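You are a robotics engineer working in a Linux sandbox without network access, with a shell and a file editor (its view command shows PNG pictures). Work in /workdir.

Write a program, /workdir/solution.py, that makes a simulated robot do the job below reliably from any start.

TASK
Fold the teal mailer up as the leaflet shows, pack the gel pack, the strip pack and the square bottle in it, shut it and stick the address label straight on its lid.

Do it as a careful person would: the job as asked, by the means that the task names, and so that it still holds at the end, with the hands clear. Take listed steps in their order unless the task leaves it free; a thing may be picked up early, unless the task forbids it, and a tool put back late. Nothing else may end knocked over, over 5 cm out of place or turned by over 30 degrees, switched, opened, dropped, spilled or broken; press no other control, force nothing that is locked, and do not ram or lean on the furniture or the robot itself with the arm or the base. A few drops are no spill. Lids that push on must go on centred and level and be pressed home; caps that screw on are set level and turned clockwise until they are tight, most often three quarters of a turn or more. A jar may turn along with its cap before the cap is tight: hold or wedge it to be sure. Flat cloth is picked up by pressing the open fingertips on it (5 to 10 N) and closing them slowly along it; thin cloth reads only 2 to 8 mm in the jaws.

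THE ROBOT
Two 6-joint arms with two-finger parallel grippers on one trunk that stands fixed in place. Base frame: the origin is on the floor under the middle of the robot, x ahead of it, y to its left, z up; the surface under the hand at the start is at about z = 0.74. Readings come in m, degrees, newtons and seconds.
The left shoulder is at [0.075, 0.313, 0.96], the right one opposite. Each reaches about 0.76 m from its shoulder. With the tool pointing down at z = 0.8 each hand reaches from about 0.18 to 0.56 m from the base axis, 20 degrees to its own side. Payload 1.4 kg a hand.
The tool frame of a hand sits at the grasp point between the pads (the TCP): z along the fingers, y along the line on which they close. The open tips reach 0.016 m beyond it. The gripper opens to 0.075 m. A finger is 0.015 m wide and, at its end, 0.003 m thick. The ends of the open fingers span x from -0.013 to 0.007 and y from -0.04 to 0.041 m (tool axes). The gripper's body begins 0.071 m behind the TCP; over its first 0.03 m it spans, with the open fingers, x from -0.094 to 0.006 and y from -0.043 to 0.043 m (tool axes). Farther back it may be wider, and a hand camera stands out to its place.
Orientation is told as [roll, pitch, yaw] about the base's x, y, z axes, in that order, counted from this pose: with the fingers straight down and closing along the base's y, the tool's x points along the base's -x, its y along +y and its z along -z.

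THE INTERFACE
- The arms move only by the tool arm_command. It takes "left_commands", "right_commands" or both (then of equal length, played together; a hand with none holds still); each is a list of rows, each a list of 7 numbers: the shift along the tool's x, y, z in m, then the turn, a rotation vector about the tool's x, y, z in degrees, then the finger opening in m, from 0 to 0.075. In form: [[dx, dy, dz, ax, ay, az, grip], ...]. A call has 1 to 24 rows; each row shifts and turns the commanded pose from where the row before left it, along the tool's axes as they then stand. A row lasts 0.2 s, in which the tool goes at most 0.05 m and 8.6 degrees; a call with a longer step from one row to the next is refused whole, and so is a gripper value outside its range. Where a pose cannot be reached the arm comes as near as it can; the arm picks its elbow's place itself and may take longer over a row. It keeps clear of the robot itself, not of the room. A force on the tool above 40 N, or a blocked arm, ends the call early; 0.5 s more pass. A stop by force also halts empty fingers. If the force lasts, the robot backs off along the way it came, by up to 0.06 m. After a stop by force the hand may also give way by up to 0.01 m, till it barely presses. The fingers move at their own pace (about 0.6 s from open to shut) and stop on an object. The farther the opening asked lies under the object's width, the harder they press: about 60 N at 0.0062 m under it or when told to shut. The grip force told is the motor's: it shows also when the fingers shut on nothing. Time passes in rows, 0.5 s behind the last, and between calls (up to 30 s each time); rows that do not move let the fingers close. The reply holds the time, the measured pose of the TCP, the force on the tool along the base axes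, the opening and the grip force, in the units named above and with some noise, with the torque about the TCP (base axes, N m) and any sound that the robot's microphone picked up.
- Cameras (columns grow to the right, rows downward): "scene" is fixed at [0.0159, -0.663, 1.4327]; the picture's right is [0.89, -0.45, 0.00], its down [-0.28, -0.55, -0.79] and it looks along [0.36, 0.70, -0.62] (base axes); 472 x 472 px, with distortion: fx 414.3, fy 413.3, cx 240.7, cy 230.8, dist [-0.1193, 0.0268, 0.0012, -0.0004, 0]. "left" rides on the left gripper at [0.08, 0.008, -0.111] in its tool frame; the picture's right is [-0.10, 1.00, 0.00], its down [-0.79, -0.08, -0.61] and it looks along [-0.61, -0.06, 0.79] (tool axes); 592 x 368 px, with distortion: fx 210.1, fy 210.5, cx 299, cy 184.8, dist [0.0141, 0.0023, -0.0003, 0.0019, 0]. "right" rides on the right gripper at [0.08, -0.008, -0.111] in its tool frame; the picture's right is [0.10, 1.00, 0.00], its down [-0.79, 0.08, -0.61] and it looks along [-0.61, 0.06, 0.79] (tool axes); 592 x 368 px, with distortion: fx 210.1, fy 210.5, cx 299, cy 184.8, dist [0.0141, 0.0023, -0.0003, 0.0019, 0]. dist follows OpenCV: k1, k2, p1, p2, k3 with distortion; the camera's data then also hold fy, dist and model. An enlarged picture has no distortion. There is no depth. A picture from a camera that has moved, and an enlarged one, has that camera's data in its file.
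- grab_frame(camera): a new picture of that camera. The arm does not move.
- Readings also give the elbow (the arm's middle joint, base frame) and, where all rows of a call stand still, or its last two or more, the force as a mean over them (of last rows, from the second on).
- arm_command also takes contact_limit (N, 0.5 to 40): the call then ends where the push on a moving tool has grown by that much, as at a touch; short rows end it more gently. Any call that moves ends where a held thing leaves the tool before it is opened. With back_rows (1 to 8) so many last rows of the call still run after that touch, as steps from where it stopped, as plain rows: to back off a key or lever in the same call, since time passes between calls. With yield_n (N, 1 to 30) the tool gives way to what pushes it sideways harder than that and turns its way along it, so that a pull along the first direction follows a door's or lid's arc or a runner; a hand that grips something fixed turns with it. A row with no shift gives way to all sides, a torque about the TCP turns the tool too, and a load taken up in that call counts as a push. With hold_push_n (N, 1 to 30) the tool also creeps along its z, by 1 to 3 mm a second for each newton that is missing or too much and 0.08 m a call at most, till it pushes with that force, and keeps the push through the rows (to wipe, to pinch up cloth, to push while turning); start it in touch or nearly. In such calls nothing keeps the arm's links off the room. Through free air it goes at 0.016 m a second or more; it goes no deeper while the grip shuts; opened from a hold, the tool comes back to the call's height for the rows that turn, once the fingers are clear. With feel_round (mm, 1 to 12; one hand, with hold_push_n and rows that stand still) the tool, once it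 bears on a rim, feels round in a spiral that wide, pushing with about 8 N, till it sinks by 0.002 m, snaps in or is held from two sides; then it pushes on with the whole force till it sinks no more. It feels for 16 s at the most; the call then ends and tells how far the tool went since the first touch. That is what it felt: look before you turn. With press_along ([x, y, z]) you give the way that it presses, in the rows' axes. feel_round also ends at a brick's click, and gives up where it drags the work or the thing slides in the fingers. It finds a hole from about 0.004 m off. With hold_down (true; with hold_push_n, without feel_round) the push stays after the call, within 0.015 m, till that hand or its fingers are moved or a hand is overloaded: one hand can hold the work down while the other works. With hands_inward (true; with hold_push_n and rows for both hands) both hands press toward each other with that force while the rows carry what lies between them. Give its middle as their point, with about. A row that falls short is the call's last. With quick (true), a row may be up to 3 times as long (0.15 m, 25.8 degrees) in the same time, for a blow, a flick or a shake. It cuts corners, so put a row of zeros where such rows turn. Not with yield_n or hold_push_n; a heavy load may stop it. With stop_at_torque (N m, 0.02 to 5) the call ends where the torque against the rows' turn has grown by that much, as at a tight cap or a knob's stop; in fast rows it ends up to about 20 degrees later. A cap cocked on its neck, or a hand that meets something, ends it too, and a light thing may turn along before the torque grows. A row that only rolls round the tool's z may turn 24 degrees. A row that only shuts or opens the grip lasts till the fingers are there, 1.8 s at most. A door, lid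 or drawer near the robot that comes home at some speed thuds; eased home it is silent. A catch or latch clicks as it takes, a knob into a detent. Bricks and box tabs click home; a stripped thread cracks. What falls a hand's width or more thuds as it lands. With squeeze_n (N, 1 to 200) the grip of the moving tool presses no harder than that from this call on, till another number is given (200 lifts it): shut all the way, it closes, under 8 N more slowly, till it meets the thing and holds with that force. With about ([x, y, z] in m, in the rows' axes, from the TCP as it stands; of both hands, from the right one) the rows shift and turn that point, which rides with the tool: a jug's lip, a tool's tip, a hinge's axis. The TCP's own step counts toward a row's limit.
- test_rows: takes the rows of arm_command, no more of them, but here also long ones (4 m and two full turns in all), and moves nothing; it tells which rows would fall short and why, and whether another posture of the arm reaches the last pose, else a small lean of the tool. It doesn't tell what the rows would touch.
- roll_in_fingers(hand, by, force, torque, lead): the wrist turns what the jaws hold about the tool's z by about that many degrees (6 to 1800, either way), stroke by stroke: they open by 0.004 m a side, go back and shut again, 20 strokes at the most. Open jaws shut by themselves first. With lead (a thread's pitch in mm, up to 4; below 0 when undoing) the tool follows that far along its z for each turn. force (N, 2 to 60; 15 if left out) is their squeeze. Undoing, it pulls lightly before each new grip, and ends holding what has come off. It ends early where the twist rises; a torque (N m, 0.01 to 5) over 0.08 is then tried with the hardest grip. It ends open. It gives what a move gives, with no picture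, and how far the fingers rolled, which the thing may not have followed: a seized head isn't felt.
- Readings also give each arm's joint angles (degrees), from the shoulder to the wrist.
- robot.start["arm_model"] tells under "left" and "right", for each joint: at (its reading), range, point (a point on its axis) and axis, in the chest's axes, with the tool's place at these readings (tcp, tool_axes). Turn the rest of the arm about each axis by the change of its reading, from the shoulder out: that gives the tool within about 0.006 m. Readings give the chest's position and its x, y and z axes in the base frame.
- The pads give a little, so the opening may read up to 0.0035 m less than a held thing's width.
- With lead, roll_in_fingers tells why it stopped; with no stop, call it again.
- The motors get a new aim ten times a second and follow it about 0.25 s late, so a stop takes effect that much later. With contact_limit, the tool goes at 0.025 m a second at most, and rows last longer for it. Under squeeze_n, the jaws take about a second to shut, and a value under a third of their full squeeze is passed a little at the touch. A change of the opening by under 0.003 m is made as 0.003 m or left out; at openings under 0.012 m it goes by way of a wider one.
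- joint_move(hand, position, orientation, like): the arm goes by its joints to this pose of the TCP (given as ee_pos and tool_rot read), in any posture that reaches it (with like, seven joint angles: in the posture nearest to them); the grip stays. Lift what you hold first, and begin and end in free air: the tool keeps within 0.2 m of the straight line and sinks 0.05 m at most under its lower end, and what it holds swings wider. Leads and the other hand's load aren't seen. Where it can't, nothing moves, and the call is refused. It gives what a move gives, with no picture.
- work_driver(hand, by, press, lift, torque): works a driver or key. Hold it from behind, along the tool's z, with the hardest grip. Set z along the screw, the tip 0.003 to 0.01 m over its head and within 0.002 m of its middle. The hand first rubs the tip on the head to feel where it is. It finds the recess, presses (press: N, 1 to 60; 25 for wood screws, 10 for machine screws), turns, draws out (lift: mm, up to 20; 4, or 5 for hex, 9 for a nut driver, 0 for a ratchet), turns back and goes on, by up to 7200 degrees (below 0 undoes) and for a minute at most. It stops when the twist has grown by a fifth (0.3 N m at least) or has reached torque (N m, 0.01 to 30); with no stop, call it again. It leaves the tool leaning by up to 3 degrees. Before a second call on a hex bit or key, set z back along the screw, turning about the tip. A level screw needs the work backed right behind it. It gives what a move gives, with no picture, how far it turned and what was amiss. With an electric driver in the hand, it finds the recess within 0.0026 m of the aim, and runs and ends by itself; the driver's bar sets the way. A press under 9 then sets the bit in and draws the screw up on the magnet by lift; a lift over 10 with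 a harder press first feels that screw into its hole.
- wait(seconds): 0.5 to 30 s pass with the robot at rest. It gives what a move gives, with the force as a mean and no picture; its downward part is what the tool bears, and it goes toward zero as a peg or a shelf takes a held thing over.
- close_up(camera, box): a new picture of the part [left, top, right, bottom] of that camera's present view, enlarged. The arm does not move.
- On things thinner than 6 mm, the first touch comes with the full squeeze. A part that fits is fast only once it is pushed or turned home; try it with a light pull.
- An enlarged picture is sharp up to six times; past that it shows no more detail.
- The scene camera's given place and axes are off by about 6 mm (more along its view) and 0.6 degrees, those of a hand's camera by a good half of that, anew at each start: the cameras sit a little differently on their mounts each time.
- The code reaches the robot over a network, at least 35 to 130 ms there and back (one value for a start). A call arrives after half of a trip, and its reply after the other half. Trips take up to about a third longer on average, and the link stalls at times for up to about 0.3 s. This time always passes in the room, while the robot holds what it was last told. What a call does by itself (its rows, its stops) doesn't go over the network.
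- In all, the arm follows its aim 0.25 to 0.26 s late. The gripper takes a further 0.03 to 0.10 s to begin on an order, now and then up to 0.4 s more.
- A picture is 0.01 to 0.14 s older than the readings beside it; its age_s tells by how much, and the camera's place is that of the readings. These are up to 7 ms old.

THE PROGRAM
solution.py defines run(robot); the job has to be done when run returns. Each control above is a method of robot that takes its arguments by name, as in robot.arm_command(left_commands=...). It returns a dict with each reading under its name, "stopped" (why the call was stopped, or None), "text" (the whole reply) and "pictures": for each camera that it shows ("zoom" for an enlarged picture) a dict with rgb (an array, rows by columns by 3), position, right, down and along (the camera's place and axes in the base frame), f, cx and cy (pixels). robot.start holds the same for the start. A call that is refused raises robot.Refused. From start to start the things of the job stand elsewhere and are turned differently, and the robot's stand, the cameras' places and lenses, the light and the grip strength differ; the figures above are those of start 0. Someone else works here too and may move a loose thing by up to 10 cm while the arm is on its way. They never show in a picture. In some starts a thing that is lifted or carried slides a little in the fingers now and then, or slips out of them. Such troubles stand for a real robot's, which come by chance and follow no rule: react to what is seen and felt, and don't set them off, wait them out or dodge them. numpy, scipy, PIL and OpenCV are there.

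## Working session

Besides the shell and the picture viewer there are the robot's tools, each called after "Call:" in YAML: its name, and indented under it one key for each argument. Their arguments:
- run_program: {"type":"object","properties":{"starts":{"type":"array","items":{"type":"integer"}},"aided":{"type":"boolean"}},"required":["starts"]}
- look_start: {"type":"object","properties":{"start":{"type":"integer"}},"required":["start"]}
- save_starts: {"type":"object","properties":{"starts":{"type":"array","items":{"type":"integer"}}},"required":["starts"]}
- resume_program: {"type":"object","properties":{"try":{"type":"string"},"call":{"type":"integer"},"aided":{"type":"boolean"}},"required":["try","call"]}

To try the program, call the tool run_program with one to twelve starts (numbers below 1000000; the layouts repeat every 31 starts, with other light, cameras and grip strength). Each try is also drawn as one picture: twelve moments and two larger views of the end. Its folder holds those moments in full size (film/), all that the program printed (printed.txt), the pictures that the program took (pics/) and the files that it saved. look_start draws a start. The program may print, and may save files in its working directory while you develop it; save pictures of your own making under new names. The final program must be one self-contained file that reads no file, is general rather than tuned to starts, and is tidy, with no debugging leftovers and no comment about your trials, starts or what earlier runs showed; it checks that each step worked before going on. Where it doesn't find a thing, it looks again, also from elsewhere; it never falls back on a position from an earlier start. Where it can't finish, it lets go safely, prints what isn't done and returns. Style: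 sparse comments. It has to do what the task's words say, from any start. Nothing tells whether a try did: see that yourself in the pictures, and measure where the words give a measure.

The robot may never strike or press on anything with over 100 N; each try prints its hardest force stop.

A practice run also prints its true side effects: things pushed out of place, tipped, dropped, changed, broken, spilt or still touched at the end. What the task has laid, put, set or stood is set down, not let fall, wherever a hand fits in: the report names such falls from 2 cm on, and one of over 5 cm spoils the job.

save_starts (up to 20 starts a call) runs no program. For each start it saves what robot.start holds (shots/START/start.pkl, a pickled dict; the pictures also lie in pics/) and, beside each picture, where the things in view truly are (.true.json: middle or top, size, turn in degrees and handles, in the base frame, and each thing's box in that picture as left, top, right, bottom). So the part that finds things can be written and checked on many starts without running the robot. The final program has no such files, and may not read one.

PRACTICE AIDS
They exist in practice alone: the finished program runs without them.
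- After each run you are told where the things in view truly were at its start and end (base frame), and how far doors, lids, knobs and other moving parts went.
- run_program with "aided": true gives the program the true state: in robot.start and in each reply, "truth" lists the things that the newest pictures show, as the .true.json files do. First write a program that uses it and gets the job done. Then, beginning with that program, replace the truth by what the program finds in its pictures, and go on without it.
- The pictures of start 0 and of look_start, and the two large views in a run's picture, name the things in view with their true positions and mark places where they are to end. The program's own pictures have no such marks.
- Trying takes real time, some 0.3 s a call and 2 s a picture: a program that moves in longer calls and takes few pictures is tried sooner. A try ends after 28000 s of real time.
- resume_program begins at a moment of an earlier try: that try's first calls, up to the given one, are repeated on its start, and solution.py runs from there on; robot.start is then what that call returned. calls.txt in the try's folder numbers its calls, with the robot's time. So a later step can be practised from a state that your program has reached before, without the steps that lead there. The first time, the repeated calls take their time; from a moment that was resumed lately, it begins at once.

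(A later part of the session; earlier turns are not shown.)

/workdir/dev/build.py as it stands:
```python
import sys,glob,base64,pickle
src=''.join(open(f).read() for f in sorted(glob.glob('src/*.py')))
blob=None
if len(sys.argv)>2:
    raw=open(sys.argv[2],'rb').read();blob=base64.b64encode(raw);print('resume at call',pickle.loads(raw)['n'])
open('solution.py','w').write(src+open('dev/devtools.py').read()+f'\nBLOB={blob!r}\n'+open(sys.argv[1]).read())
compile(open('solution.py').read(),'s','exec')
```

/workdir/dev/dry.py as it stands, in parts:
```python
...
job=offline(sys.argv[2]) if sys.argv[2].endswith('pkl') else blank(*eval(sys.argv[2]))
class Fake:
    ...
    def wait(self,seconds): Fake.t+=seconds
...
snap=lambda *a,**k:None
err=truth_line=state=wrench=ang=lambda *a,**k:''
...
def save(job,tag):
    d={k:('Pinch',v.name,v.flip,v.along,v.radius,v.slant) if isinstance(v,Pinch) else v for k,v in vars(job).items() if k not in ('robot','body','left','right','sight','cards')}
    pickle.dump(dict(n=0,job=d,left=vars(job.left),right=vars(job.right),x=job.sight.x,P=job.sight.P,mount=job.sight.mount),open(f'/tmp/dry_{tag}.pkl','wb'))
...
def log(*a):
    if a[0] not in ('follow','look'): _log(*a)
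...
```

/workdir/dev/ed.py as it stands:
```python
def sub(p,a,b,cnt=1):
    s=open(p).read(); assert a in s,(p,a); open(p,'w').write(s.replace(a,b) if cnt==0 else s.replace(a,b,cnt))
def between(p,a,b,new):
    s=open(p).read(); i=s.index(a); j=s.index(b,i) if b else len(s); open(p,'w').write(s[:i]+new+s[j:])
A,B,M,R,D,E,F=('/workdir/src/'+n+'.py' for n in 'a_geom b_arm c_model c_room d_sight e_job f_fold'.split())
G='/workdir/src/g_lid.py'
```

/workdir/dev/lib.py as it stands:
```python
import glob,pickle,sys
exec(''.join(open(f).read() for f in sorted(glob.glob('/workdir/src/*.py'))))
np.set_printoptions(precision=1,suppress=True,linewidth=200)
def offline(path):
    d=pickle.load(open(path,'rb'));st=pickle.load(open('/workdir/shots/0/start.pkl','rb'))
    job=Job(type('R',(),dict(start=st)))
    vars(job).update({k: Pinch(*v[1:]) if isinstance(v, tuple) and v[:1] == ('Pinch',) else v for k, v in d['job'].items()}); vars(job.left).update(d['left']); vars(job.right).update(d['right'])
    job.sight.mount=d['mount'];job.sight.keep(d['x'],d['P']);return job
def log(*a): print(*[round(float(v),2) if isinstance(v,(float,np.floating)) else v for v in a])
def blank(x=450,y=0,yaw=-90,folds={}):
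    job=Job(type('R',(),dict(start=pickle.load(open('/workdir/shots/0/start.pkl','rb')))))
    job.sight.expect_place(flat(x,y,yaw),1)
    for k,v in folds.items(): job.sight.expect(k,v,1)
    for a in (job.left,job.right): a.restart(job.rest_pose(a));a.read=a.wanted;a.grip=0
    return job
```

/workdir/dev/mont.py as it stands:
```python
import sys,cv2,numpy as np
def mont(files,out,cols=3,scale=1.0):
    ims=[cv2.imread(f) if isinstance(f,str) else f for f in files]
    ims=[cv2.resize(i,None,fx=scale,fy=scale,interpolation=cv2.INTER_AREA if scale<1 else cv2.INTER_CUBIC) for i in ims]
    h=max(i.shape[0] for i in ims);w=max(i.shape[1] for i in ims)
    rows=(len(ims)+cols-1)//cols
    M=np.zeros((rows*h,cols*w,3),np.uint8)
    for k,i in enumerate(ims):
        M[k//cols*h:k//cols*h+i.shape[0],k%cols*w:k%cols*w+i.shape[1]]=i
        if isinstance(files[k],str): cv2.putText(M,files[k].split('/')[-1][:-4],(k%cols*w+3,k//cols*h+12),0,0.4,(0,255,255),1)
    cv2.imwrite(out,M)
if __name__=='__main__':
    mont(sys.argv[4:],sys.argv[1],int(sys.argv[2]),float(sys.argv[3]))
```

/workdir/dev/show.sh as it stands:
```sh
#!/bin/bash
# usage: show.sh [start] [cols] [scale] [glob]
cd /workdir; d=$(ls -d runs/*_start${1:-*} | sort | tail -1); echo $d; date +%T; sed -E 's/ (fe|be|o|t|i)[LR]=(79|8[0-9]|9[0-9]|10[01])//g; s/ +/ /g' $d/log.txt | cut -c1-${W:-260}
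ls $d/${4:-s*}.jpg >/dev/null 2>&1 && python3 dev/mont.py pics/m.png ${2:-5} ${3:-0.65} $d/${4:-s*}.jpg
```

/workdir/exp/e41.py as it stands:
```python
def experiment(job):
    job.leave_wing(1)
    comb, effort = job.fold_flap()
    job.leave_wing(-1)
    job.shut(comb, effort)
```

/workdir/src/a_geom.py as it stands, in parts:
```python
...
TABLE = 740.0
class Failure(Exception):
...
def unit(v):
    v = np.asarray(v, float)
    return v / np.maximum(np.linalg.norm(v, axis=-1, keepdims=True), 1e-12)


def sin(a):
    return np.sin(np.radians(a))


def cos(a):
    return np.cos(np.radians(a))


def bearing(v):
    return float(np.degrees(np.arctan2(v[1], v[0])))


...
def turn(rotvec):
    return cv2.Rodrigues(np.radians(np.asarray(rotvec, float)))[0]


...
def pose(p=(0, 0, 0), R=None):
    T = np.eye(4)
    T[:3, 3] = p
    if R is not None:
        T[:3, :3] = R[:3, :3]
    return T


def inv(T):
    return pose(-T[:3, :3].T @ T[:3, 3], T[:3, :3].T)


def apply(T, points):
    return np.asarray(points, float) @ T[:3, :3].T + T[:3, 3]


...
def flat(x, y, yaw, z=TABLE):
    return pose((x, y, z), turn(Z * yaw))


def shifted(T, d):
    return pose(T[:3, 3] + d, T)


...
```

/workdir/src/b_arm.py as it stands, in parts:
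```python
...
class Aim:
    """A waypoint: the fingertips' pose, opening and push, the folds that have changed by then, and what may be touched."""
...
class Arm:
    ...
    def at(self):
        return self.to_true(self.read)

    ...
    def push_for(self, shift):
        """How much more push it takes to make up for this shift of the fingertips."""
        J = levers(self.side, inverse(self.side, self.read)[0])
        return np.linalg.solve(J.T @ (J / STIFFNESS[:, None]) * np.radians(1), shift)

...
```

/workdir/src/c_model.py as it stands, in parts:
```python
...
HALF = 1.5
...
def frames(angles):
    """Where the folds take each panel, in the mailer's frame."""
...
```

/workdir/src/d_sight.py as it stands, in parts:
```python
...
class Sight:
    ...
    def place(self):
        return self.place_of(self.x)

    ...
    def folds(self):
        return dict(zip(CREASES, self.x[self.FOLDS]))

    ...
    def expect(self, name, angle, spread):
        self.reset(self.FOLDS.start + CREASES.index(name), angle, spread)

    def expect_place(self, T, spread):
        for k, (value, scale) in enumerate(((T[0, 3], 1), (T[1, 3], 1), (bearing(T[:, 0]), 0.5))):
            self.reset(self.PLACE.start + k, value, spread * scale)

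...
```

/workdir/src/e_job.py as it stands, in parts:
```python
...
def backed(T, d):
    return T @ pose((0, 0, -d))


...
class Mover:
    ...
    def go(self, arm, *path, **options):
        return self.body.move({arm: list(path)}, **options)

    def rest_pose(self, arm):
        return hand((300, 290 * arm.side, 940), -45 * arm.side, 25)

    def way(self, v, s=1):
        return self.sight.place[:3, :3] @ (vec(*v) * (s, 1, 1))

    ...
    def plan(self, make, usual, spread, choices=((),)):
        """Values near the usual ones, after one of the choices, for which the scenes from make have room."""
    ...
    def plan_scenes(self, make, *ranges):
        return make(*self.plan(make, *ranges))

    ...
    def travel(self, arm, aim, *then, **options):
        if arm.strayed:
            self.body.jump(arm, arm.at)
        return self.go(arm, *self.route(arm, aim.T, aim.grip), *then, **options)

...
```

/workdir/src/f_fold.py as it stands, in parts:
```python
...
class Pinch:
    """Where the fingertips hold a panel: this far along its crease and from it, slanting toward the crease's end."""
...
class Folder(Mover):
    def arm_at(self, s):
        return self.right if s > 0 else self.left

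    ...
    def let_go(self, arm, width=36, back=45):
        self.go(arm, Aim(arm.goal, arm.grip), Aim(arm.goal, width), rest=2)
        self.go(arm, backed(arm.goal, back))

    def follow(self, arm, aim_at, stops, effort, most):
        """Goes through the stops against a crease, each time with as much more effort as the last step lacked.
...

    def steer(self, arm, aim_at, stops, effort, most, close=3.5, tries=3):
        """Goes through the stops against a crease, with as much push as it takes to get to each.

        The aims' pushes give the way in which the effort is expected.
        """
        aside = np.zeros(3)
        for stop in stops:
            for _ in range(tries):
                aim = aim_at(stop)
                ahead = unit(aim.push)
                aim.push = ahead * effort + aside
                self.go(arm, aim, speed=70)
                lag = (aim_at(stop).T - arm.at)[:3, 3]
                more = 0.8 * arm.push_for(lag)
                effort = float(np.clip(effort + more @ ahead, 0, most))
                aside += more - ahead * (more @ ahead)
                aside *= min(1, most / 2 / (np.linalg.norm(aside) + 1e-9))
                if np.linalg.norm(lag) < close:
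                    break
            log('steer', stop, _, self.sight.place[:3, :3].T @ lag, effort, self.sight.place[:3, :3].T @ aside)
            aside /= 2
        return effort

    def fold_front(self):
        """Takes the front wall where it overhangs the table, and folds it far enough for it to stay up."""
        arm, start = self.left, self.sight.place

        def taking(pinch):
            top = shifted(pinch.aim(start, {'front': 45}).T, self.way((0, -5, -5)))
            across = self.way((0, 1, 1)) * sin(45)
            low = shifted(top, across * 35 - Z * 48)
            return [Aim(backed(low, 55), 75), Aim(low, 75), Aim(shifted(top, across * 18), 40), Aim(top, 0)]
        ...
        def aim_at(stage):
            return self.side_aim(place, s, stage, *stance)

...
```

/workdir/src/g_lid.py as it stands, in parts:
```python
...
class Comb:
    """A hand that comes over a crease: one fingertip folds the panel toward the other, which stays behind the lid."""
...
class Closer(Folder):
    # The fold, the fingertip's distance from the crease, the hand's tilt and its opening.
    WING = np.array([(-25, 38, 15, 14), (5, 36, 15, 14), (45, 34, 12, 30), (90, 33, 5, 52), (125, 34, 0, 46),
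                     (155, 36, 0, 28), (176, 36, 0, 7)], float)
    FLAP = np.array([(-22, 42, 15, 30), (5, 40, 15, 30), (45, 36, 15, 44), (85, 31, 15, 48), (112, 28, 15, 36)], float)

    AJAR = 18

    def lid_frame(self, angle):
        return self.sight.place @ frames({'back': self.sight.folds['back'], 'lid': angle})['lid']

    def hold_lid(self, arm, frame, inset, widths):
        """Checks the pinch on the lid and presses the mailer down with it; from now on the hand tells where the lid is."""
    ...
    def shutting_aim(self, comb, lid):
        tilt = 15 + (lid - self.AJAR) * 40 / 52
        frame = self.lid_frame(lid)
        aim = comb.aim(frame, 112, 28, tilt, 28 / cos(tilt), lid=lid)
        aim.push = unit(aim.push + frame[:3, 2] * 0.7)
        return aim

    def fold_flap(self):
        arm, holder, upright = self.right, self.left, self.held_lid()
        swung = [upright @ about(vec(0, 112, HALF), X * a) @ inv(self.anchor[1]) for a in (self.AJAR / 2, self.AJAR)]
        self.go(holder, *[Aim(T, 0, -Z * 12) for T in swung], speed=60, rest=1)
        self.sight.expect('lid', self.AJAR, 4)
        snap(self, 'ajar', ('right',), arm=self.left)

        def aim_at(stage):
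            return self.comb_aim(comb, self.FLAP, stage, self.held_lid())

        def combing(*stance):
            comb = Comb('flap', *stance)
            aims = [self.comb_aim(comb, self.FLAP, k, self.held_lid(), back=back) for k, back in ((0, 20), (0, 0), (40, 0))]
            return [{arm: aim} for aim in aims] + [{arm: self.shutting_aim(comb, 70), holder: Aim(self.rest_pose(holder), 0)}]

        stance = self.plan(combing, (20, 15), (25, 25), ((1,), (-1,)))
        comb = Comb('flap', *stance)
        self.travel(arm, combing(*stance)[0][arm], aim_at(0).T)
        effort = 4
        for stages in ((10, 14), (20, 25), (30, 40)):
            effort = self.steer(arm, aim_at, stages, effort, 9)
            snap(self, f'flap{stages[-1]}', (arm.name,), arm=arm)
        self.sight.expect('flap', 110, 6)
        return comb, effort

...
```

```bash
cd /workdir && W=190 dev/show.sh 6 6 0.5
```

```text
runs/065_start6
00:45:42
[5] wing [0.399, 0.004, 0.743] -90.0 t2 wL=172 wR=104 back=90 front=89 | r at [112.9 33.6 178.9] goal [111.4 34.2 181.1] F [0.6 0.2 1.3] w 70.4
[7] ajar [0.399, 0.004, 0.741] -90.0 t0 wL=172 lid=16 wR=103 back=91 | l at [-54.7 30.1 103.7] goal [-55.9 32.1 104.4] F [ 0.3 0.4 -13. ] w 7.0
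[7] plan combing [ 1. 32. 19.] [ 10. 107. 93. 50. 4. 8.] 0.38 2r.arms=8
[12] steer 10 2 [-2.4 0.7 1.6] 3.5 [-0.8 -0.8 2. ]
[15] steer 14 2 [-0.7 -4.1 -3.1] 6.33 [-1.8 0.6 -0.3]
[16] flap14 [0.396, 0.005, 0.741] -91.0 t0 wL=172 flap=10 lid=21 wR=103 back=91 front=90 | r at [ 32.1 12.6 180. ] goal [ 31. 9.9 177.3] F [-2.6 -4.5 -4.1] w 35.4
[19] steer 20 2 [ 0.8 -15. -6.2] 9.0 [-1.4 -1.4 0.8]
[22] steer 25 2 [ 2.7 -23.6 -7.6] 9.0 [-0.3 -4.4 0.7]
[23] flap25 [0.395, 0.005, 0.741] -92.0 t0 wL=172 flap=3 lid=23 wR=103 back=91 front=90 | r at [ 27.7 22.8 158.1] goal [ 30.5 -0.6 150.6] F [ -1.6 -8.1 -10.4] w 45.6
[26] steer 30 2 [ 4.5 -29.7 -9.2] 7.22 [-0.1 -4.4 -1. ]
[29] steer 40 2 [ 3.5 -27.8 -6.3] 0.0 [ 0.6 -3.7 -2.4]
[30] flap40 [0.395, 0.005, 0.741] -92.0 t0 wL=172 lid=22 flap=10 wR=103 back=91 front=90 | r at [ 26.8 30.4 134.2] goal [ 30.2 2.6 127.8] F [ 0.1 -7.6 -3. ] w 35.4
[32] ! arm_command ['heard: thud']
[34] wing [0.545, 0.186, 0.055] -76.0 t90 | l at [-115.6 -16.1 170.9] goal [-114.9 -15.4 172.5] F [-1.3 -0.5 1.6] w 69.5
[36] look 0.0 err [ 144.6 -178.3 -0. ] -13.9 wR=103(-6) wL=107(-10) lid=11(+7)(+10)(+10) flap=1(+109)(-9)(-0)(-10) back=91(-4)(-0) front=90(-5)(+0)(+1)(+0)
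[36] plan steadying [-15. 0. 35. 180.] [ 16. 58. 134. 40. 7. 50.] 0.0 
[40] steady [0.545, 0.186, 0.055] -76.0 t90 | l at [-123.3 -41.8 17.4] goal [-99. -15. 60.] F [ 1. 0.1 -1.9] w 24.0
[41] steer 26 0 [-0.5 0.7 0.8] 0.0 [-0. 0. 0.]
[42] lid26 [0.545, 0.186, 0.055] -76.0 t90 | r at [ 32.1 8.4 135.6] goal [ 31.7 9.1 136.4] F [ 0.3 0.2 -0.1] w 29.5
[43] steer 36 0 [-0.7 -0.6 2.9] 0.0 [ 0.1 -0. -0. ]
[44] lid36 [0.545, 0.186, 0.055] -76.0 t90 | r at [ 32.3 -1.8 122.2] goal [ 31.7 -2.3 125.1] F [0.1 0. 1.1] w 32.5
[45] steer 46 0 [-1.1 -0.9 2.8] 0.0 [0.1 0. 0. ]
[46] lid46 [0.545, 0.186, 0.055] -76.0 t90 | r at [ 32.8 -10.1 109.2] goal [ 31.7 -11. 112. ] F [ 0.1 -0.2 1.4] w 35.5
[47] steer 54 0 [-1.3 -0.6 2. ] 0.0 [-0. 0.1 0.1]
[48] lid54 [0.545, 0.186, 0.055] -76.0 t90 | r at [ 33. -15.1 98.5] goal [ 31.7 -15.6 100.5] F [-0.1 0.1 0.9] w 38.5
[49] steer 60 0 [-2.4 0.1 2.3] 0.0 [-0.1 0.2 0.1]
[50] lid60 [0.545, 0.186, 0.055] -76.0 t90 | r at [ 34. -17.7 89.3] goal [ 31.7 -17.6 91.6] F [ 0.1 -0.3 1.6] w 41.5
[51] steer 66 0 [-1.4 1.3 1.2] 0.0 [-0.1 0.1 0.1]
[52] lid66 [0.545, 0.186, 0.055] -76.0 t90 | r at [ 33. -19.5 81.2] goal [ 31.7 -18.2 82.4] F [-0. -0.2 1.1] w 45.5
[53] steer 72 0 [ 0.2 0.6 -0.5] 0.35 [-0. -0.1 -0.1]
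[54] lid72 [0.545, 0.186, 0.055] -76.0 t90 | r at [ 31.5 -17.6 73.9] goal [ 31.7 -17.1 73.4] F [-0.3 0.6 -2.4] w 50.5
[54] SAVED tucked
[56] down72 [0.545, 0.186, 0.055] -76.0 t90 | r at [ 35.6 -41.8 73.8] goal [ 31.7 -39. 78.5] F [-0.1 -0.2 -0.1] w 74.6
[58] down82 [0.545, 0.186, 0.055] -76.0 t90 | r at [ 37.5 -54.4 61.3] goal [ 31.7 -49. 70. ] F [-0.5 0.2 -0.2] w 74.6
[60] down90 [0.545, 0.186, 0.055] -76.0 t90 | r at [ 39.3 -65.4 49.6] goal [ 31.7 -59. 61. ] F [-0.1 0.1 0.4] w 74.6
[62] down90 [0.545, 0.186, 0.055] -76.0 t90 | r at [ 46.7 -84.9 41.5] goal [ 31.7 -74. 61. ] F [-0.3 0. 0.2] w 74.6
[65] free [0.545, 0.186, 0.055] -76.0 t90 | r at [ 32.4 -73.9 119.9] goal [ 31.7 -74. 121. ] F [-0.2 -0.2 2. ] w 74.6
[65] real 95.31 cpu 3.01
```

View /workdir/pics/m.png

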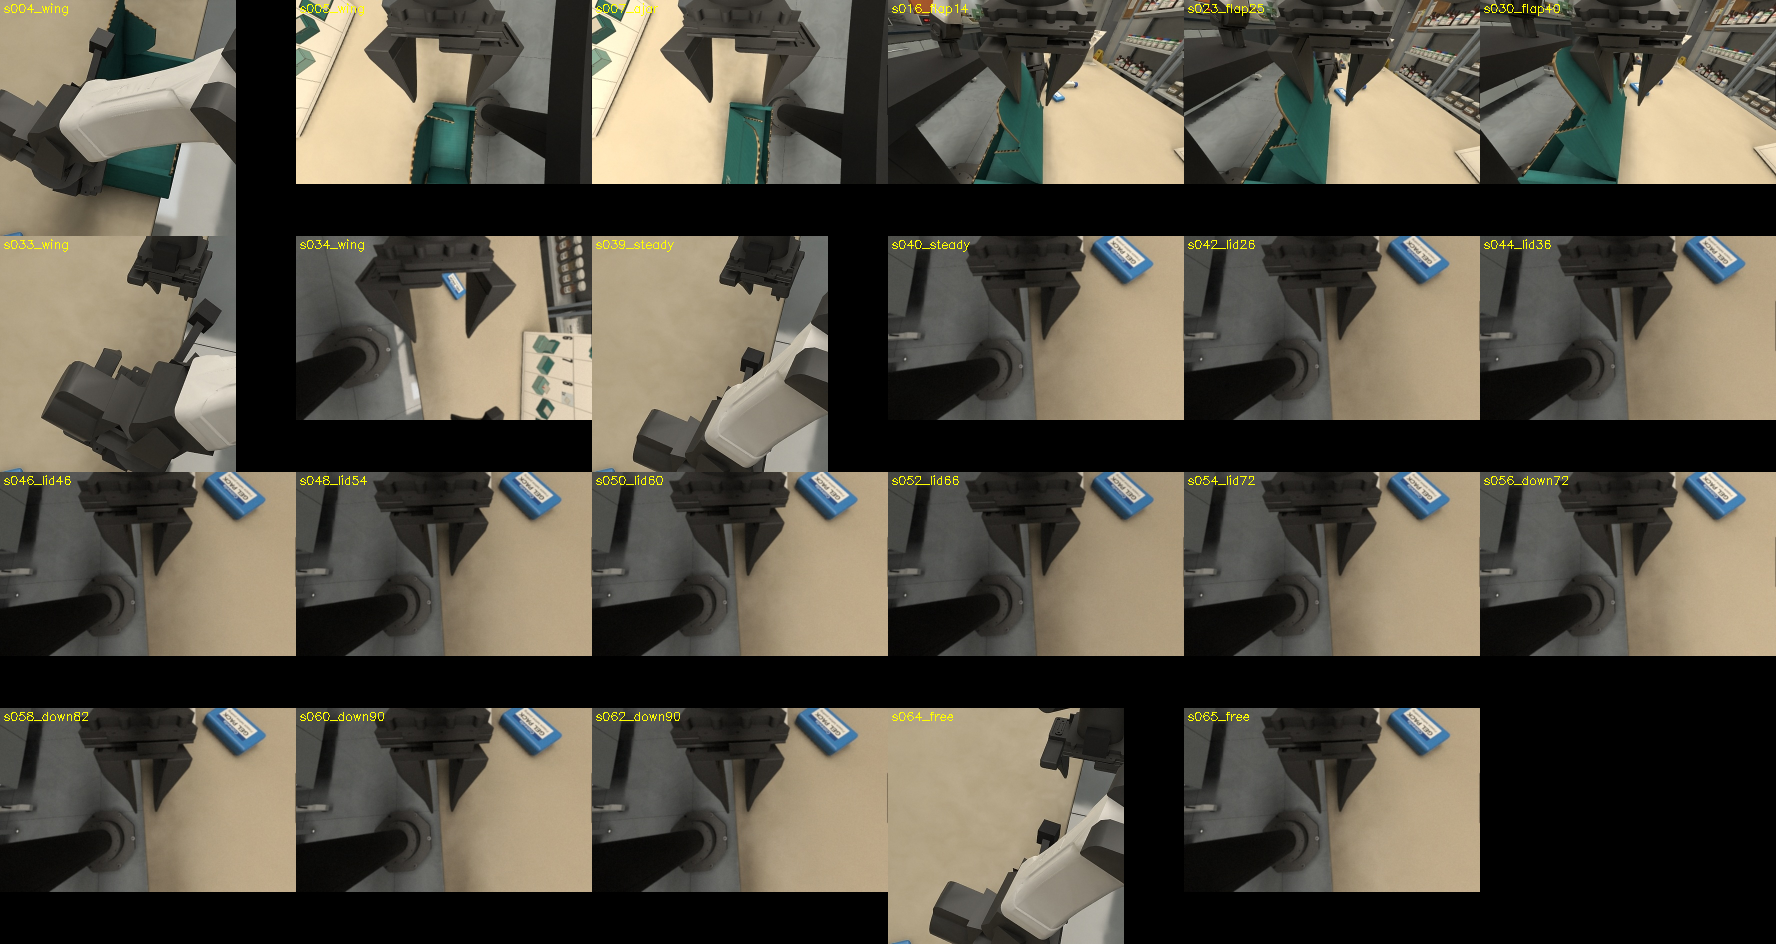

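```bash
cd /workdir && python3 - <<'E'
exec(open('dev/ed.py').read())
between(F,"    def steer(self","    def fold_front",'''    def steer(self, arm, aim_at, stops, effort, most):
        """Goes through the stops against a crease, with as much push as it takes to get to each.

        The aims' pushes give the way in which the effort is expected.
        """
        aside = np.zeros(3)
        for stop in stops:
            for attempt in range(7):
                aim = aim_at(stop)
                ahead = unit(aim.push)
                aim.push = ahead * effort + aside
                self.go(arm, aim, speed=70)
                lag = (aim_at(stop).T - arm.at)[:3, 3]
                more, behind = 0.8 * arm.push_for(lag), lag @ ahead
                effort = float(np.clip(effort + more @ ahead + 0.3 * attempt * (behind > 3), 0, most))
                aside += more - ahead * (more @ ahead)
                aside *= min(1, most / 2 / (np.linalg.norm(aside) + 1e-9))
                if behind < 3.5 and np.linalg.norm(lag - behind * ahead) < 4:
                    break
            log('steer', stop, attempt, self.sight.place[:3, :3].T @ lag, effort, self.sight.place[:3, :3].T @ aside)
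            if behind > 7:
                raise Failure('a crease does not give')
            aside /= 2
        return effort

    def fold_front(self):''')
sub(F,"    def fold_front(self):    def fold_front(self):","    def fold_front(self):") if "    def fold_front(self):    def fold_front" in open(F).read() else None
sub(G,"[(-22, 42, 15, 30), (5, 40, 15, 30), (45, 36, 15, 44), (85, 31, 15, 48), (112, 28, 15, 36)]","[(-22, 45, 15, 24), (5, 44, 15, 24), (45, 42, 15, 44), (85, 36, 15, 50), (110, 30, 15, 38)]")
sub(G,"""        effort = 4
        for stages in ((10, 14), (20, 25), (30, 40)):""","""        effort = 5
        for stages in ((12, 16), (20, 25), (30, 35, 40)):""")
sub(G,"112, 28, tilt, 28 / cos(tilt)","110, 30, tilt, 30 / cos(tilt)")
E
grep -n "def fold_front" src/f_fold.py; python3 dev/dry.py exp/e41.py runs/064_start6/state_wings.pkl | grep -v steer; python3 dev/build.py exp/e41.py runs/064_start6/state_wings.pkl
```

```text
99:    def fold_front(self):
plan combing [ 1. 28. 23.] [ 10. 103.  93.  50.  11.  10.] 0.24 2r.arms=10
plan steadying [-15.   0.  35. 180.] [ 16.  58. 134.  40.   7.  42.] 0.0 
robot time 41 cpu 0.5
resume at call 278
```

Call:
resume_program:
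  try: "064_start6"
  call: 278
  aided: true

```text
start 6: the program ran to its end; ended at 453 s after 36 calls; force stops 0; side effects: wj mailer lid is still touched; wj mailer flap is still touched; wj mailer left dust is still touched; picture: runs/066_start6/film.png
truly, at the start (base frame, m): teal mailer middle [0.43, -0.059, 0.741], turned -93.0 degrees; gel pack middle [0.517, 0.254, 0.748], turned 119.0 degrees; teal mailer inside top [0.434, -0.059, 0.743], turned -93.0 degrees; strip pack middle [0.413, 0.264, 0.748], turned 61.0 degrees; square bottle middle [0.606, 0.359, 0.755], turned 9.0 degrees; address label middle [0.503, -0.371, 0.815], turned -95.0 degrees; teal mailer right front ear middle [0.343, -0.173, 0.741], turned to -0.0 degrees (shut 90.0, open 0.0); teal mailer front wall middle [0.348, -0.055, 0.741], turned to -0.0 degrees (shut 90.0, open 0.0); teal mailer right outer wall middle [0.424, -0.186, 0.741], turned to -0.0 degrees (shut 90.0, open 0.0); teal mailer right wall top middle [0.422, -0.218, 0.741], turned to 0.0 degrees (shut 90.0, open 0.0); teal mailer right inner wall middle [0.421, -0.25, 0.741], turned to 0.0 degrees (shut 90.0, open 0.0); teal mailer left front ear middle [0.354, 0.064, 0.741], turned to -0.0 degrees (shut 90.0, open 0.0); teal mailer right back ear middle [0.506, -0.181, 0.741], turned to 0.0 degrees (shut 90.0, open 0.0); teal mailer back wall middle [0.513, -0.063, 0.741], turned to -0.0 degrees (shut 90.0, open 0.0); teal mailer left outer wall middle [0.436, 0.069, 0.741], turned to -0.0 degrees (shut 90.0, open 0.0); teal mailer left wall top middle [0.438, 0.101, 0.741], turned to 0.0 degrees (shut 90.0, open 0.0)
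truly, at the end (base frame, m): teal mailer middle [0.398, 0.004, 0.742], turned -90.0 degrees; gel pack middle [0.516, 0.255, 0.748], turned 120.0 degrees; teal mailer inside top [0.402, 0.004, 0.744], turned -90.0 degrees; strip pack middle [0.442, 0.304, 0.748], turned 81.0 degrees; square bottle middle [0.606, 0.359, 0.755], turned 9.0 degrees; address label middle [0.503, -0.371, 0.815], turned -95.0 degrees; teal mailer left lid wing middle [0.429, 0.07, 0.847], turned to 172.0 degrees (shut 90.0, open 0.0); teal mailer tuck flap middle [0.391, 0.004, 0.88], turned to 105.1 degrees (shut 90.0, open 0.0); teal mailer lid middle [0.432, 0.004, 0.848], turned to 22.7 degrees (shut 90.0, open 0.0); teal mailer left wall top middle [0.399, 0.099, 0.801], turned to 79.5 degrees (shut 90.0, open 0.0); teal mailer right lid wing middle [0.412, -0.078, 0.841], turned to 103.4 degrees (shut 90.0, open 0.0); teal mailer left inner wall middle [0.398, 0.096, 0.773], turned to 99.7 degrees (shut 90.0, open 0.0); teal mailer left outer wall middle [0.398, 0.103, 0.771], turned to 89.6 degrees (shut 90.0, open 0.0); teal mailer right wall top middle [0.398, -0.091, 0.801], turned to 80.2 degrees (shut 90.0, open 0.0); teal mailer back wall middle [0.452, 0.004, 0.771], turned to 90.7 degrees (shut 90.0, open 0.0); teal mailer right inner wall middle [0.398, -0.087, 0.773], turned to 99.0 degrees (shut 90.0, open 0.0)
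truly, parts that move: teal mailer right front ear turns from 90 (shut) to 0 (open) degrees: -0 at the start, -0 to -0 on the way, -0 at the end; teal mailer front wall turns from 90 (shut) to 0 (open) degrees: -0 at the start, -0 to 89.5 on the way, 89.5 at the end; teal mailer right outer wall turns from 90 (shut) to 0 (open) degrees: -0 at the start, -0 to 89.6 on the way, 89.6 at the end; teal mailer right wall top turns from 90 (shut) to 0 (open) degrees: 0 at the start, 0 to 80.2 on the way, 80.2 at the end; teal mailer right inner wall turns from 90 (shut) to 0 (open) degrees: 0 at the start, 0 to 99 on the way, 99 at the end; teal mailer left front ear turns from 90 (shut) to 0 (open) degrees: -0 at the start, -0 to 89.5 on the way, 89.5 at the end; teal mailer right back ear turns from 90 (shut) to 0 (open) degrees: 0 at the start, 0 to 89.5 on the way, 89.5 at the end; teal mailer back wall turns from 90 (shut) to 0 (open) degrees: -0 at the start, -0 to 91.3 on the way, 90.7 at the end
EXC
```

```bash
cd /workdir && W=170 dev/show.sh 6 6 0.5
```

```text
runs/066_start6
00:49:16
[5] wing [0.399, 0.004, 0.743] -90.0 t2 wL=172 wR=104 back=90 | r at [113.2 33. 178.4] goal [111.4 34.2 181.1] F [0.6 0.1 1.4] w 70.4
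[7] ajar [0.399, 0.004, 0.741] -90.0 t0 wL=172 lid=16 wR=103 back=91 | l at [-54.7 30.2 103.7] goal [-55.8 32.1 104.4] F [ 0.4 0.5 -13.1] w 7.0
[7] plan combing [ 1. 26. 18.] [ 7. 105. 93. 50. 6. 8.] 0.42 2r.arms=8
[13] steer 12 3 [-2.4 -0.2 1.5] 4.79 [-1.6 -1.4 2.5]
[17] steer 16 3 [-1.5 2.3 2.9] 8.45 [-2.4 0.2 0.5]
[18] flap16 [0.394, 0.005, 0.741] -92.0 t0 wL=172 flap=34 lid=22 wR=103 back=91 front=90 | r at [ 26.2 -4.7 172.7] goal [ 24.6 -2.3 175.6] F [-3.4 -6. -7. ] w 35.1
[19] steer 20 0 [-2.6 1.2 4.3] 7.54 [-0.2 -0.5 0.3]
[20] steer 25 0 [-2. 0.7 1.8] 7.16 [-0.3 -0.3 0.2]
[21] flap25 [0.394, 0.006, 0.741] -93.0 t0 wL=172 flap=83 lid=23 wR=103 back=91 front=90 | r at [ 25.8 -6.7 149.9] goal [ 23.8 -6.2 151.5] F [-0.8 -1.2 -7.7] w 46.1
[22] steer 30 0 [-2.9 -1.5 -0.8] 7.46 [-0.5 -0.2 -0. ]
[29] steer 35 6 [ 0.2 4.2 -4.8] 9.0 [-4.1 -1.7 -0.8]
[36] steer 40 6 [-2. 5. -7.4] 9.0 [-3.2 -2.6 -1.9]
[36] Traceback (most recent call last):
 File "solution.py", line 1536, in run
 experiment(restore(BLOB) if BLOB else Job(SPY))
 ~~~~~~~~~~^^^^^^^^^^^^^^^^^^^^^^^^^^^^^^^^^^^^^
 File "solution.py", line 1592, in experiment
 comb, effort = job.fold_flap()
 ~~~~~~~~~~~~~^^
 File "solution.py", line 1433, in fold_flap
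 effort = self.steer(arm, aim_at, stages, effort, 9)
 File "solution.py", line 1038, in steer
 raise Failure('a crease does not give')
<run_path>.Failure: a crease does not give

[36] real 54.7 cpu 1.31
```

View /workdir/pics/m.png

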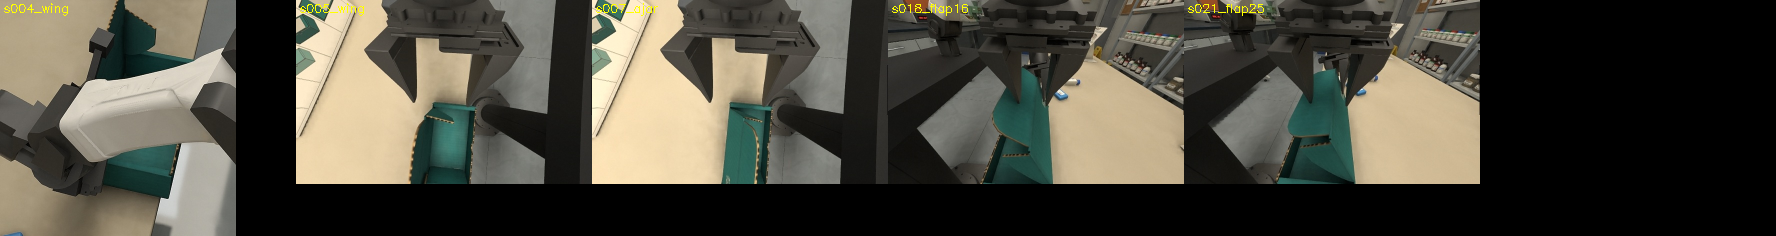

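```bash
cd /workdir && python3 - <<'E'
exec(open('dev/ed.py').read())
between(G,"class Closer(Folder):","class Job",'''class Closer(Folder):
    # The fold, the fingertip's distance from the crease, the hand's tilt and its opening.
    WING = np.array([(-25, 35, 15, 14), (5, 33, 15, 14), (45, 31, 12, 30), (90, 30, 5, 50), (125, 30, 0, 44),
                     (155, 31, 0, 27), (176, 31, 0, 7)], float)
    FLAP = np.array([(-22, 45, 15, 24), (5, 44, 15, 24), (45, 42, 15, 44), (85, 38, 25, 58), (113, 35, 35, 50)], float)
    AJAR, CORNER = 18, 38

    def lid_frame(self, angle):
        return self.sight.place @ frames({'back': self.sight.folds['back'], 'lid': angle})['lid']

    def hold_lid(self, arm, frame, inset, widths):
        """Checks the pinch on the lid and presses the mailer down with it; from now on the hand tells where the lid is."""
        if not widths[0] < arm.width < widths[1]:
            raise Failure('the fingers have missed the lid')
        frame = frame @ pose(Z * (apply(inv(frame), arm.at[:3, 3])[2] - HALF - inset))
        self.anchor = arm.name, inv(arm.at) @ frame
        self.go(arm, Aim(arm.at, 0, -Z * 12), rest=1)

    def held_lid(self):
        """Renews the mailer's place and the lid's fold from the hand that holds the lid."""
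        name, offset = self.anchor
        T = getattr(self, name).at
        normal, (x, _, z) = (T @ offset)[:3, 2], inv(offset)[:3, 3]
        angle, yaw = np.degrees(np.arcsin(-normal[2])), bearing(normal) + 90
        on_lid = T[:3, 3] - normal * (z - HALF)
        across = 54 - (on_lid[2] - TABLE - 58 - HALF) * np.tan(np.radians(angle))
        self.sight.expect_place(flat(*(on_lid - turn(Z * yaw) @ (x, across, 0))[:2], yaw), 4)
        self.sight.expect('back', 90, 1)
        self.sight.expect('lid', angle, 3)
        return self.lid_frame(angle)

    def comb_aim(self, comb, table, stage, frame, **more):
        return comb.aim(frame, *(np.interp(stage, 10 * np.arange(len(table)), column) for column in table.T), **more)

    def take_lid(self, arm):
        s, place = arm.side, self.sight.place

        def taking(flip, along, slant):
            pinch = Pinch('lid', flip, -s * along, 86, -s * slant)
            return [{arm: pinch.aim(place, {'back': self.sight.folds['back'], 'lid': 0}, 40, back=back)} for back in (75, 0)]

        before, there = (scene[arm] for scene in self.plan_scenes(taking, (55, 35), (20, 25), ((1,), (-1,))))
        self.travel(arm, before, there)
        self.go(arm, Aim(there.T, 0), rest=3)
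        self.hold_lid(arm, self.lid_frame(0), 0, (1, 4.5))

    def fold_wing(self, s):
        """Folds a wing flat on the lid and keeps both pinched."""
        arm, upright = self.arm_at(s), self.held_lid()

        def combing(*stance):
            comb = Comb(('wing', s), *stance)
            aims = [self.comb_aim(comb, self.WING, stage, upright, back=back) for stage, back in ((0, 40), (0, 0), (30, 0), (60, 0))]
            if s < 0:
                aims.append(self.comb_aim(comb, self.WING, 60, self.lid_frame(self.AJAR), lid=self.AJAR, flap=116))
                aims[-1].touch = ['lid', comb.name]
            return [{arm: aim} for aim in aims]

        def aim_at(stage):
            return self.comb_aim(comb, self.WING, stage, self.held_lid())

        stance = self.plan(combing, (162, 35), (12, 20), ((1,), (-1,)))
        comb = Comb(('wing', s), *stance)
        self.travel(arm, combing(*stance)[0][arm], aim_at(0).T)
        effort = 3
        for stages in ((12, 16), (20, 25, 30), (40, 50)):
            effort = self.steer(arm, aim_at, stages, effort, 7)
            snap(self, f'wing{stages[-1]}', (arm.name,), arm=arm)
        self.go(arm, Aim(arm.goal, 0), Aim(aim_at(60).T, 0), rest=3)
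        snap(self, 'squeezed', (arm.name,), arm=arm)
        self.sight.expect(('wing', s), 172, 3)
        self.hold_lid(arm, self.held_lid(), 2, (3.5, 11))
        self.held_lid()
        log(err(self))

    def leave_wing(self, s):
        arm = self.arm_at(s)
        self.go(arm, Aim(arm.at, 0), Aim(arm.at, 24), rest=2)
        ahead = self.way((0, -1, 0))
        self.go(arm, Aim(shifted(backed(arm.goal, 15), ahead * 12), 50), Aim(shifted(backed(arm.goal, 50), ahead * 20), 70),
                Aim(shifted(backed(arm.goal, 95), ahead * 20), 70), speed=80)
        self.sight.expect(('wing', s), 101, 5)
        snap(self, 'wing', (arm.name,), arm=arm)

    def corner_aim(self, comb, lid):
        """The corner of lid and flap, held between the fingertips and pushed toward the table."""
        aim = comb.aim(self.lid_frame(lid), *self.FLAP[-1, :3], self.CORNER, lid=lid)
        aim.push = self.way((0, sin(max(0, lid - 30)), -cos(max(0, lid - 30))))
        return aim

    def fold_flap(self):
        arm, holder = self.right, self.left
        grasp = inv(self.held_lid()) @ holder.at
        self.go(holder, *[Aim(self.lid_frame(a) @ grasp, 0, -Z * 12) for a in (self.AJAR / 2, self.AJAR)], speed=60, rest=1)
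        ajar = self.held_lid()
        snap(self, 'ajar', ('right',), arm=self.left)

        def aim_at(stage):
            return self.comb_aim(comb, self.FLAP, stage, self.held_lid())

        def combing(*stance):
            comb = Comb('flap', *stance)
            aims = [self.comb_aim(comb, self.FLAP, k, ajar, back=back) for k, back in ((0, 20), (0, 0), (40, 0))]
            return [{arm: aim} for aim in aims] + [{arm: self.corner_aim(comb, 68), holder: Aim(self.rest_pose(holder), 0)}]

        stance = self.plan(combing, (20, 15), (25, 25), ((1,), (-1,)))
        comb = Comb('flap', *stance)
        self.travel(arm, combing(*stance)[0][arm], aim_at(0).T)
        effort = 6
        for stages in ((12, 16), (20, 25), (30, 35), (40,)):
            effort = self.steer(arm, aim_at, stages, effort, 11)
            snap(self, f'flap{stages[-1]}', (arm.name,), arm=arm)
            log(err(self))
        self.sight.expect('flap', 112, 4)
        corner = self.corner_aim(comb, self.sight.folds['lid'])
        self.go(arm, Aim(corner.T, corner.grip, arm.push), speed=20, rest=2)
        self.go(arm, Aim(corner.T, corner.grip, corner.push * 6))
        snap(self, 'corner', (arm.name,), arm=arm)
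        return comb

    def shut(self, comb):
        arm, place = self.right, self.sight.place
        effort = 6
        for lid in (28, 36, 44, 52, 58, 64, 69):
            effort = self.follow(arm, lambda lid: self.corner_aim(comb, lid), (lid,), effort, 9)
            snap(self, f'lid{lid}', ('left',), arm=arm)
        save(self, 'tucked')
        start = self.corner_aim(comb, 69)
        for lid, lean, width, push in ((69, 17, 58, 4), (72, 34, 75, 4), (81, 34, 75, 5), (90, 34, 75, 6), (90, 34, 75, 10)):
            R = turn(self.way(-X) * lean) @ start.T[:3, :3]
            tip = apply(self.lid_frame(lid), (comb.along, 183, -1))
            self.go(arm, Aim(pose(tip + R[:, 1] * comb.flip * width / 2, R), width, -Z * push), speed=50, rest=1)
            snap(self, f'down{lid}', ('left',), arm=arm)
        self.robot.wait(seconds=10)
        self.go(arm, shifted(arm.goal, Z * 60), rest=3)
        snap(self, 'free', ('scene', 'left'), arm=arm)


''')
open('exp/e42.py','w').write('''def experiment(job):
    job.take_lid(job.left)
    job.fold_wing(1)
    job.let_go(job.left, 40, 75)
    job.fold_wing(-1)
    job.leave_wing(1)
    save(job, 'wings')
    comb = job.fold_flap()
    job.leave_wing(-1)
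    job.shut(comb)
''')
E
python3 dev/dry.py exp/e42.py runs/063_start6/state_tray.pkl -v | grep -v steer | uniq | tail -60 | awk 'NR%3==0 || /plan|route|robot/'; python3 dev/build.py exp/e42.py runs/063_start6/state_tray.pkl
```

```text
plan combing [ -1. 158.  52.] [  6.  95. 227.  14.   9.  50.] 0.0 
   move 1028 ['right'] [ 18.  95. 236.  50.  50.  50.]
   move 1028 ['right'] [ 28.  96. 227.  46.  41.  50.]
   move 1028 ['right'] [ 11.  97. 227.  16.  41.  50.]

plan combing [  1. 155.  50.] [  6.  79. 209.  14.   5.  50.] 0.0 
   move 1028 ['left'] [ 25.  88. 248.  50.  50.  50.]
   move 1028 ['left'] [ 24.  88. 233.  41.  38.  50.]
   move 1403 ['left'] [ 12.  89. 231.   1.  -1.  50.]
   move 1412 ['right'] [ 11.  97. 227.  14.  -4.  50.]
plan combing [-1. 43. 32.] [ 5. 52. 93. 50.  5. 50.] 0.03 
   move 1028 ['right'] [  6. 191. 174.  50.  50.  50.]
   move 1028 ['right'] [  6. 166. 181.  50.  50.  50.]
   move 1028 ['right'] [  6. 130. 202.  50.  75.  50.]

   move 1412 ['left'] [ 12.  76. 210.  13.  -2.  50.]
   move 1011 ['right'] [  4. 118. 158.  50.  55.  50.]
   move 1011 ['right'] [  4.  73. 136.  50.  20.  50.]
   move 1466 ['right'] [  2.  66. 113.  17.  -8.  50.]
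   move 1466 ['right'] [  1.  66. 106.   0.  -7.  50.]
robot time 87 cpu 4.0
resume at call 227
```

Call:
resume_program:
  try: "063_start6"
  call: 227
  aided: true

```text
start 6: the program ran to its end; ended at 472 s after 100 calls; force stops 0; side effects: none; picture: runs/067_start6/film.png
truly, at the start (base frame, m): teal mailer middle [0.43, -0.059, 0.741], turned -93.0 degrees; gel pack middle [0.517, 0.254, 0.748], turned 119.0 degrees; teal mailer inside top [0.434, -0.059, 0.743], turned -93.0 degrees; strip pack middle [0.413, 0.264, 0.748], turned 61.0 degrees; square bottle middle [0.606, 0.359, 0.755], turned 9.0 degrees; address label middle [0.503, -0.371, 0.815], turned -95.0 degrees; teal mailer right front ear middle [0.343, -0.173, 0.741], turned to -0.0 degrees (shut 90.0, open 0.0); teal mailer front wall middle [0.348, -0.055, 0.741], turned to -0.0 degrees (shut 90.0, open 0.0); teal mailer right outer wall middle [0.424, -0.186, 0.741], turned to -0.0 degrees (shut 90.0, open 0.0); teal mailer right wall top middle [0.422, -0.218, 0.741], turned to 0.0 degrees (shut 90.0, open 0.0); teal mailer right inner wall middle [0.421, -0.25, 0.741], turned to 0.0 degrees (shut 90.0, open 0.0); teal mailer left front ear middle [0.354, 0.064, 0.741], turned to -0.0 degrees (shut 90.0, open 0.0); teal mailer right back ear middle [0.506, -0.181, 0.741], turned to 0.0 degrees (shut 90.0, open 0.0); teal mailer back wall middle [0.513, -0.063, 0.741], turned to -0.0 degrees (shut 90.0, open 0.0); teal mailer left outer wall middle [0.436, 0.069, 0.741], turned to -0.0 degrees (shut 90.0, open 0.0); teal mailer left wall top middle [0.438, 0.101, 0.741], turned to 0.0 degrees (shut 90.0, open 0.0)
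truly, at the end (base frame, m): teal mailer middle [0.394, -0.009, 0.741], turned -94.0 degrees; gel pack middle [0.516, 0.255, 0.748], turned 120.0 degrees; strip pack middle [0.442, 0.304, 0.748], turned 81.0 degrees; square bottle middle [0.606, 0.359, 0.755], turned 9.0 degrees; address label middle [0.503, -0.371, 0.815], turned -95.0 degrees; teal mailer lid middle [0.394, -0.009, 0.797], turned to 91.3 degrees (shut 90.0, open 0.0); teal mailer front wall middle [0.339, -0.005, 0.77], turned to 89.2 degrees (shut 90.0, open 0.0); teal mailer tuck flap middle [0.342, -0.005, 0.769], turned to 88.3 degrees (shut 90.0, open 0.0); teal mailer right wall top middle [0.387, -0.104, 0.8], turned to 80.2 degrees (shut 90.0, open 0.0); teal mailer right lid wing middle [0.389, -0.091, 0.777], turned to 103.2 degrees (shut 90.0, open 0.0); teal mailer right front ear middle [0.357, -0.102, 0.769], turned to 89.5 degrees (shut 90.0, open 0.0); teal mailer left wall top middle [0.4, 0.086, 0.8], turned to 79.5 degrees (shut 90.0, open 0.0); teal mailer right inner wall middle [0.388, -0.1, 0.772], turned to 99.0 degrees (shut 90.0, open 0.0); teal mailer right outer wall middle [0.387, -0.107, 0.771], turned to 89.6 degrees (shut 90.0, open 0.0); teal mailer back wall middle [0.447, -0.012, 0.771], turned to 91.3 degrees (shut 90.0, open 0.0); teal mailer left outer wall middle [0.4, 0.089, 0.771], turned to 89.6 degrees (shut 90.0, open 0.0)
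truly, parts that move: teal mailer right front ear turns from 90 (shut) to 0 (open) degrees: -0 at the start, -0 to 89.5 on the way, 89.5 at the end; teal mailer front wall turns from 90 (shut) to 0 (open) degrees: -0 at the start, -0 to 89.7 on the way, 89.2 at the end; teal mailer right outer wall turns from 90 (shut) to 0 (open) degrees: -0 at the start, -0 to 89.6 on the way, 89.6 at the end; teal mailer right wall top turns from 90 (shut) to 0 (open) degrees: 0 at the start, 0 to 80.2 on the way, 80.2 at the end; teal mailer right inner wall turns from 90 (shut) to 0 (open) degrees: 0 at the start, 0 to 99 on the way, 99 at the end; teal mailer left front ear turns from 90 (shut) to 0 (open) degrees: -0 at the start, -0 to 89.5 on the way, 89.5 at the end; teal mailer right back ear turns from 90 (shut) to 0 (open) degrees: 0 at the start, 0 to 89.5 on the way, 89.5 at the end; teal mailer back wall turns from 90 (shut) to 0 (open) degrees: -0 at the start, -0 to 91.3 on the way, 91.3 at the end
```

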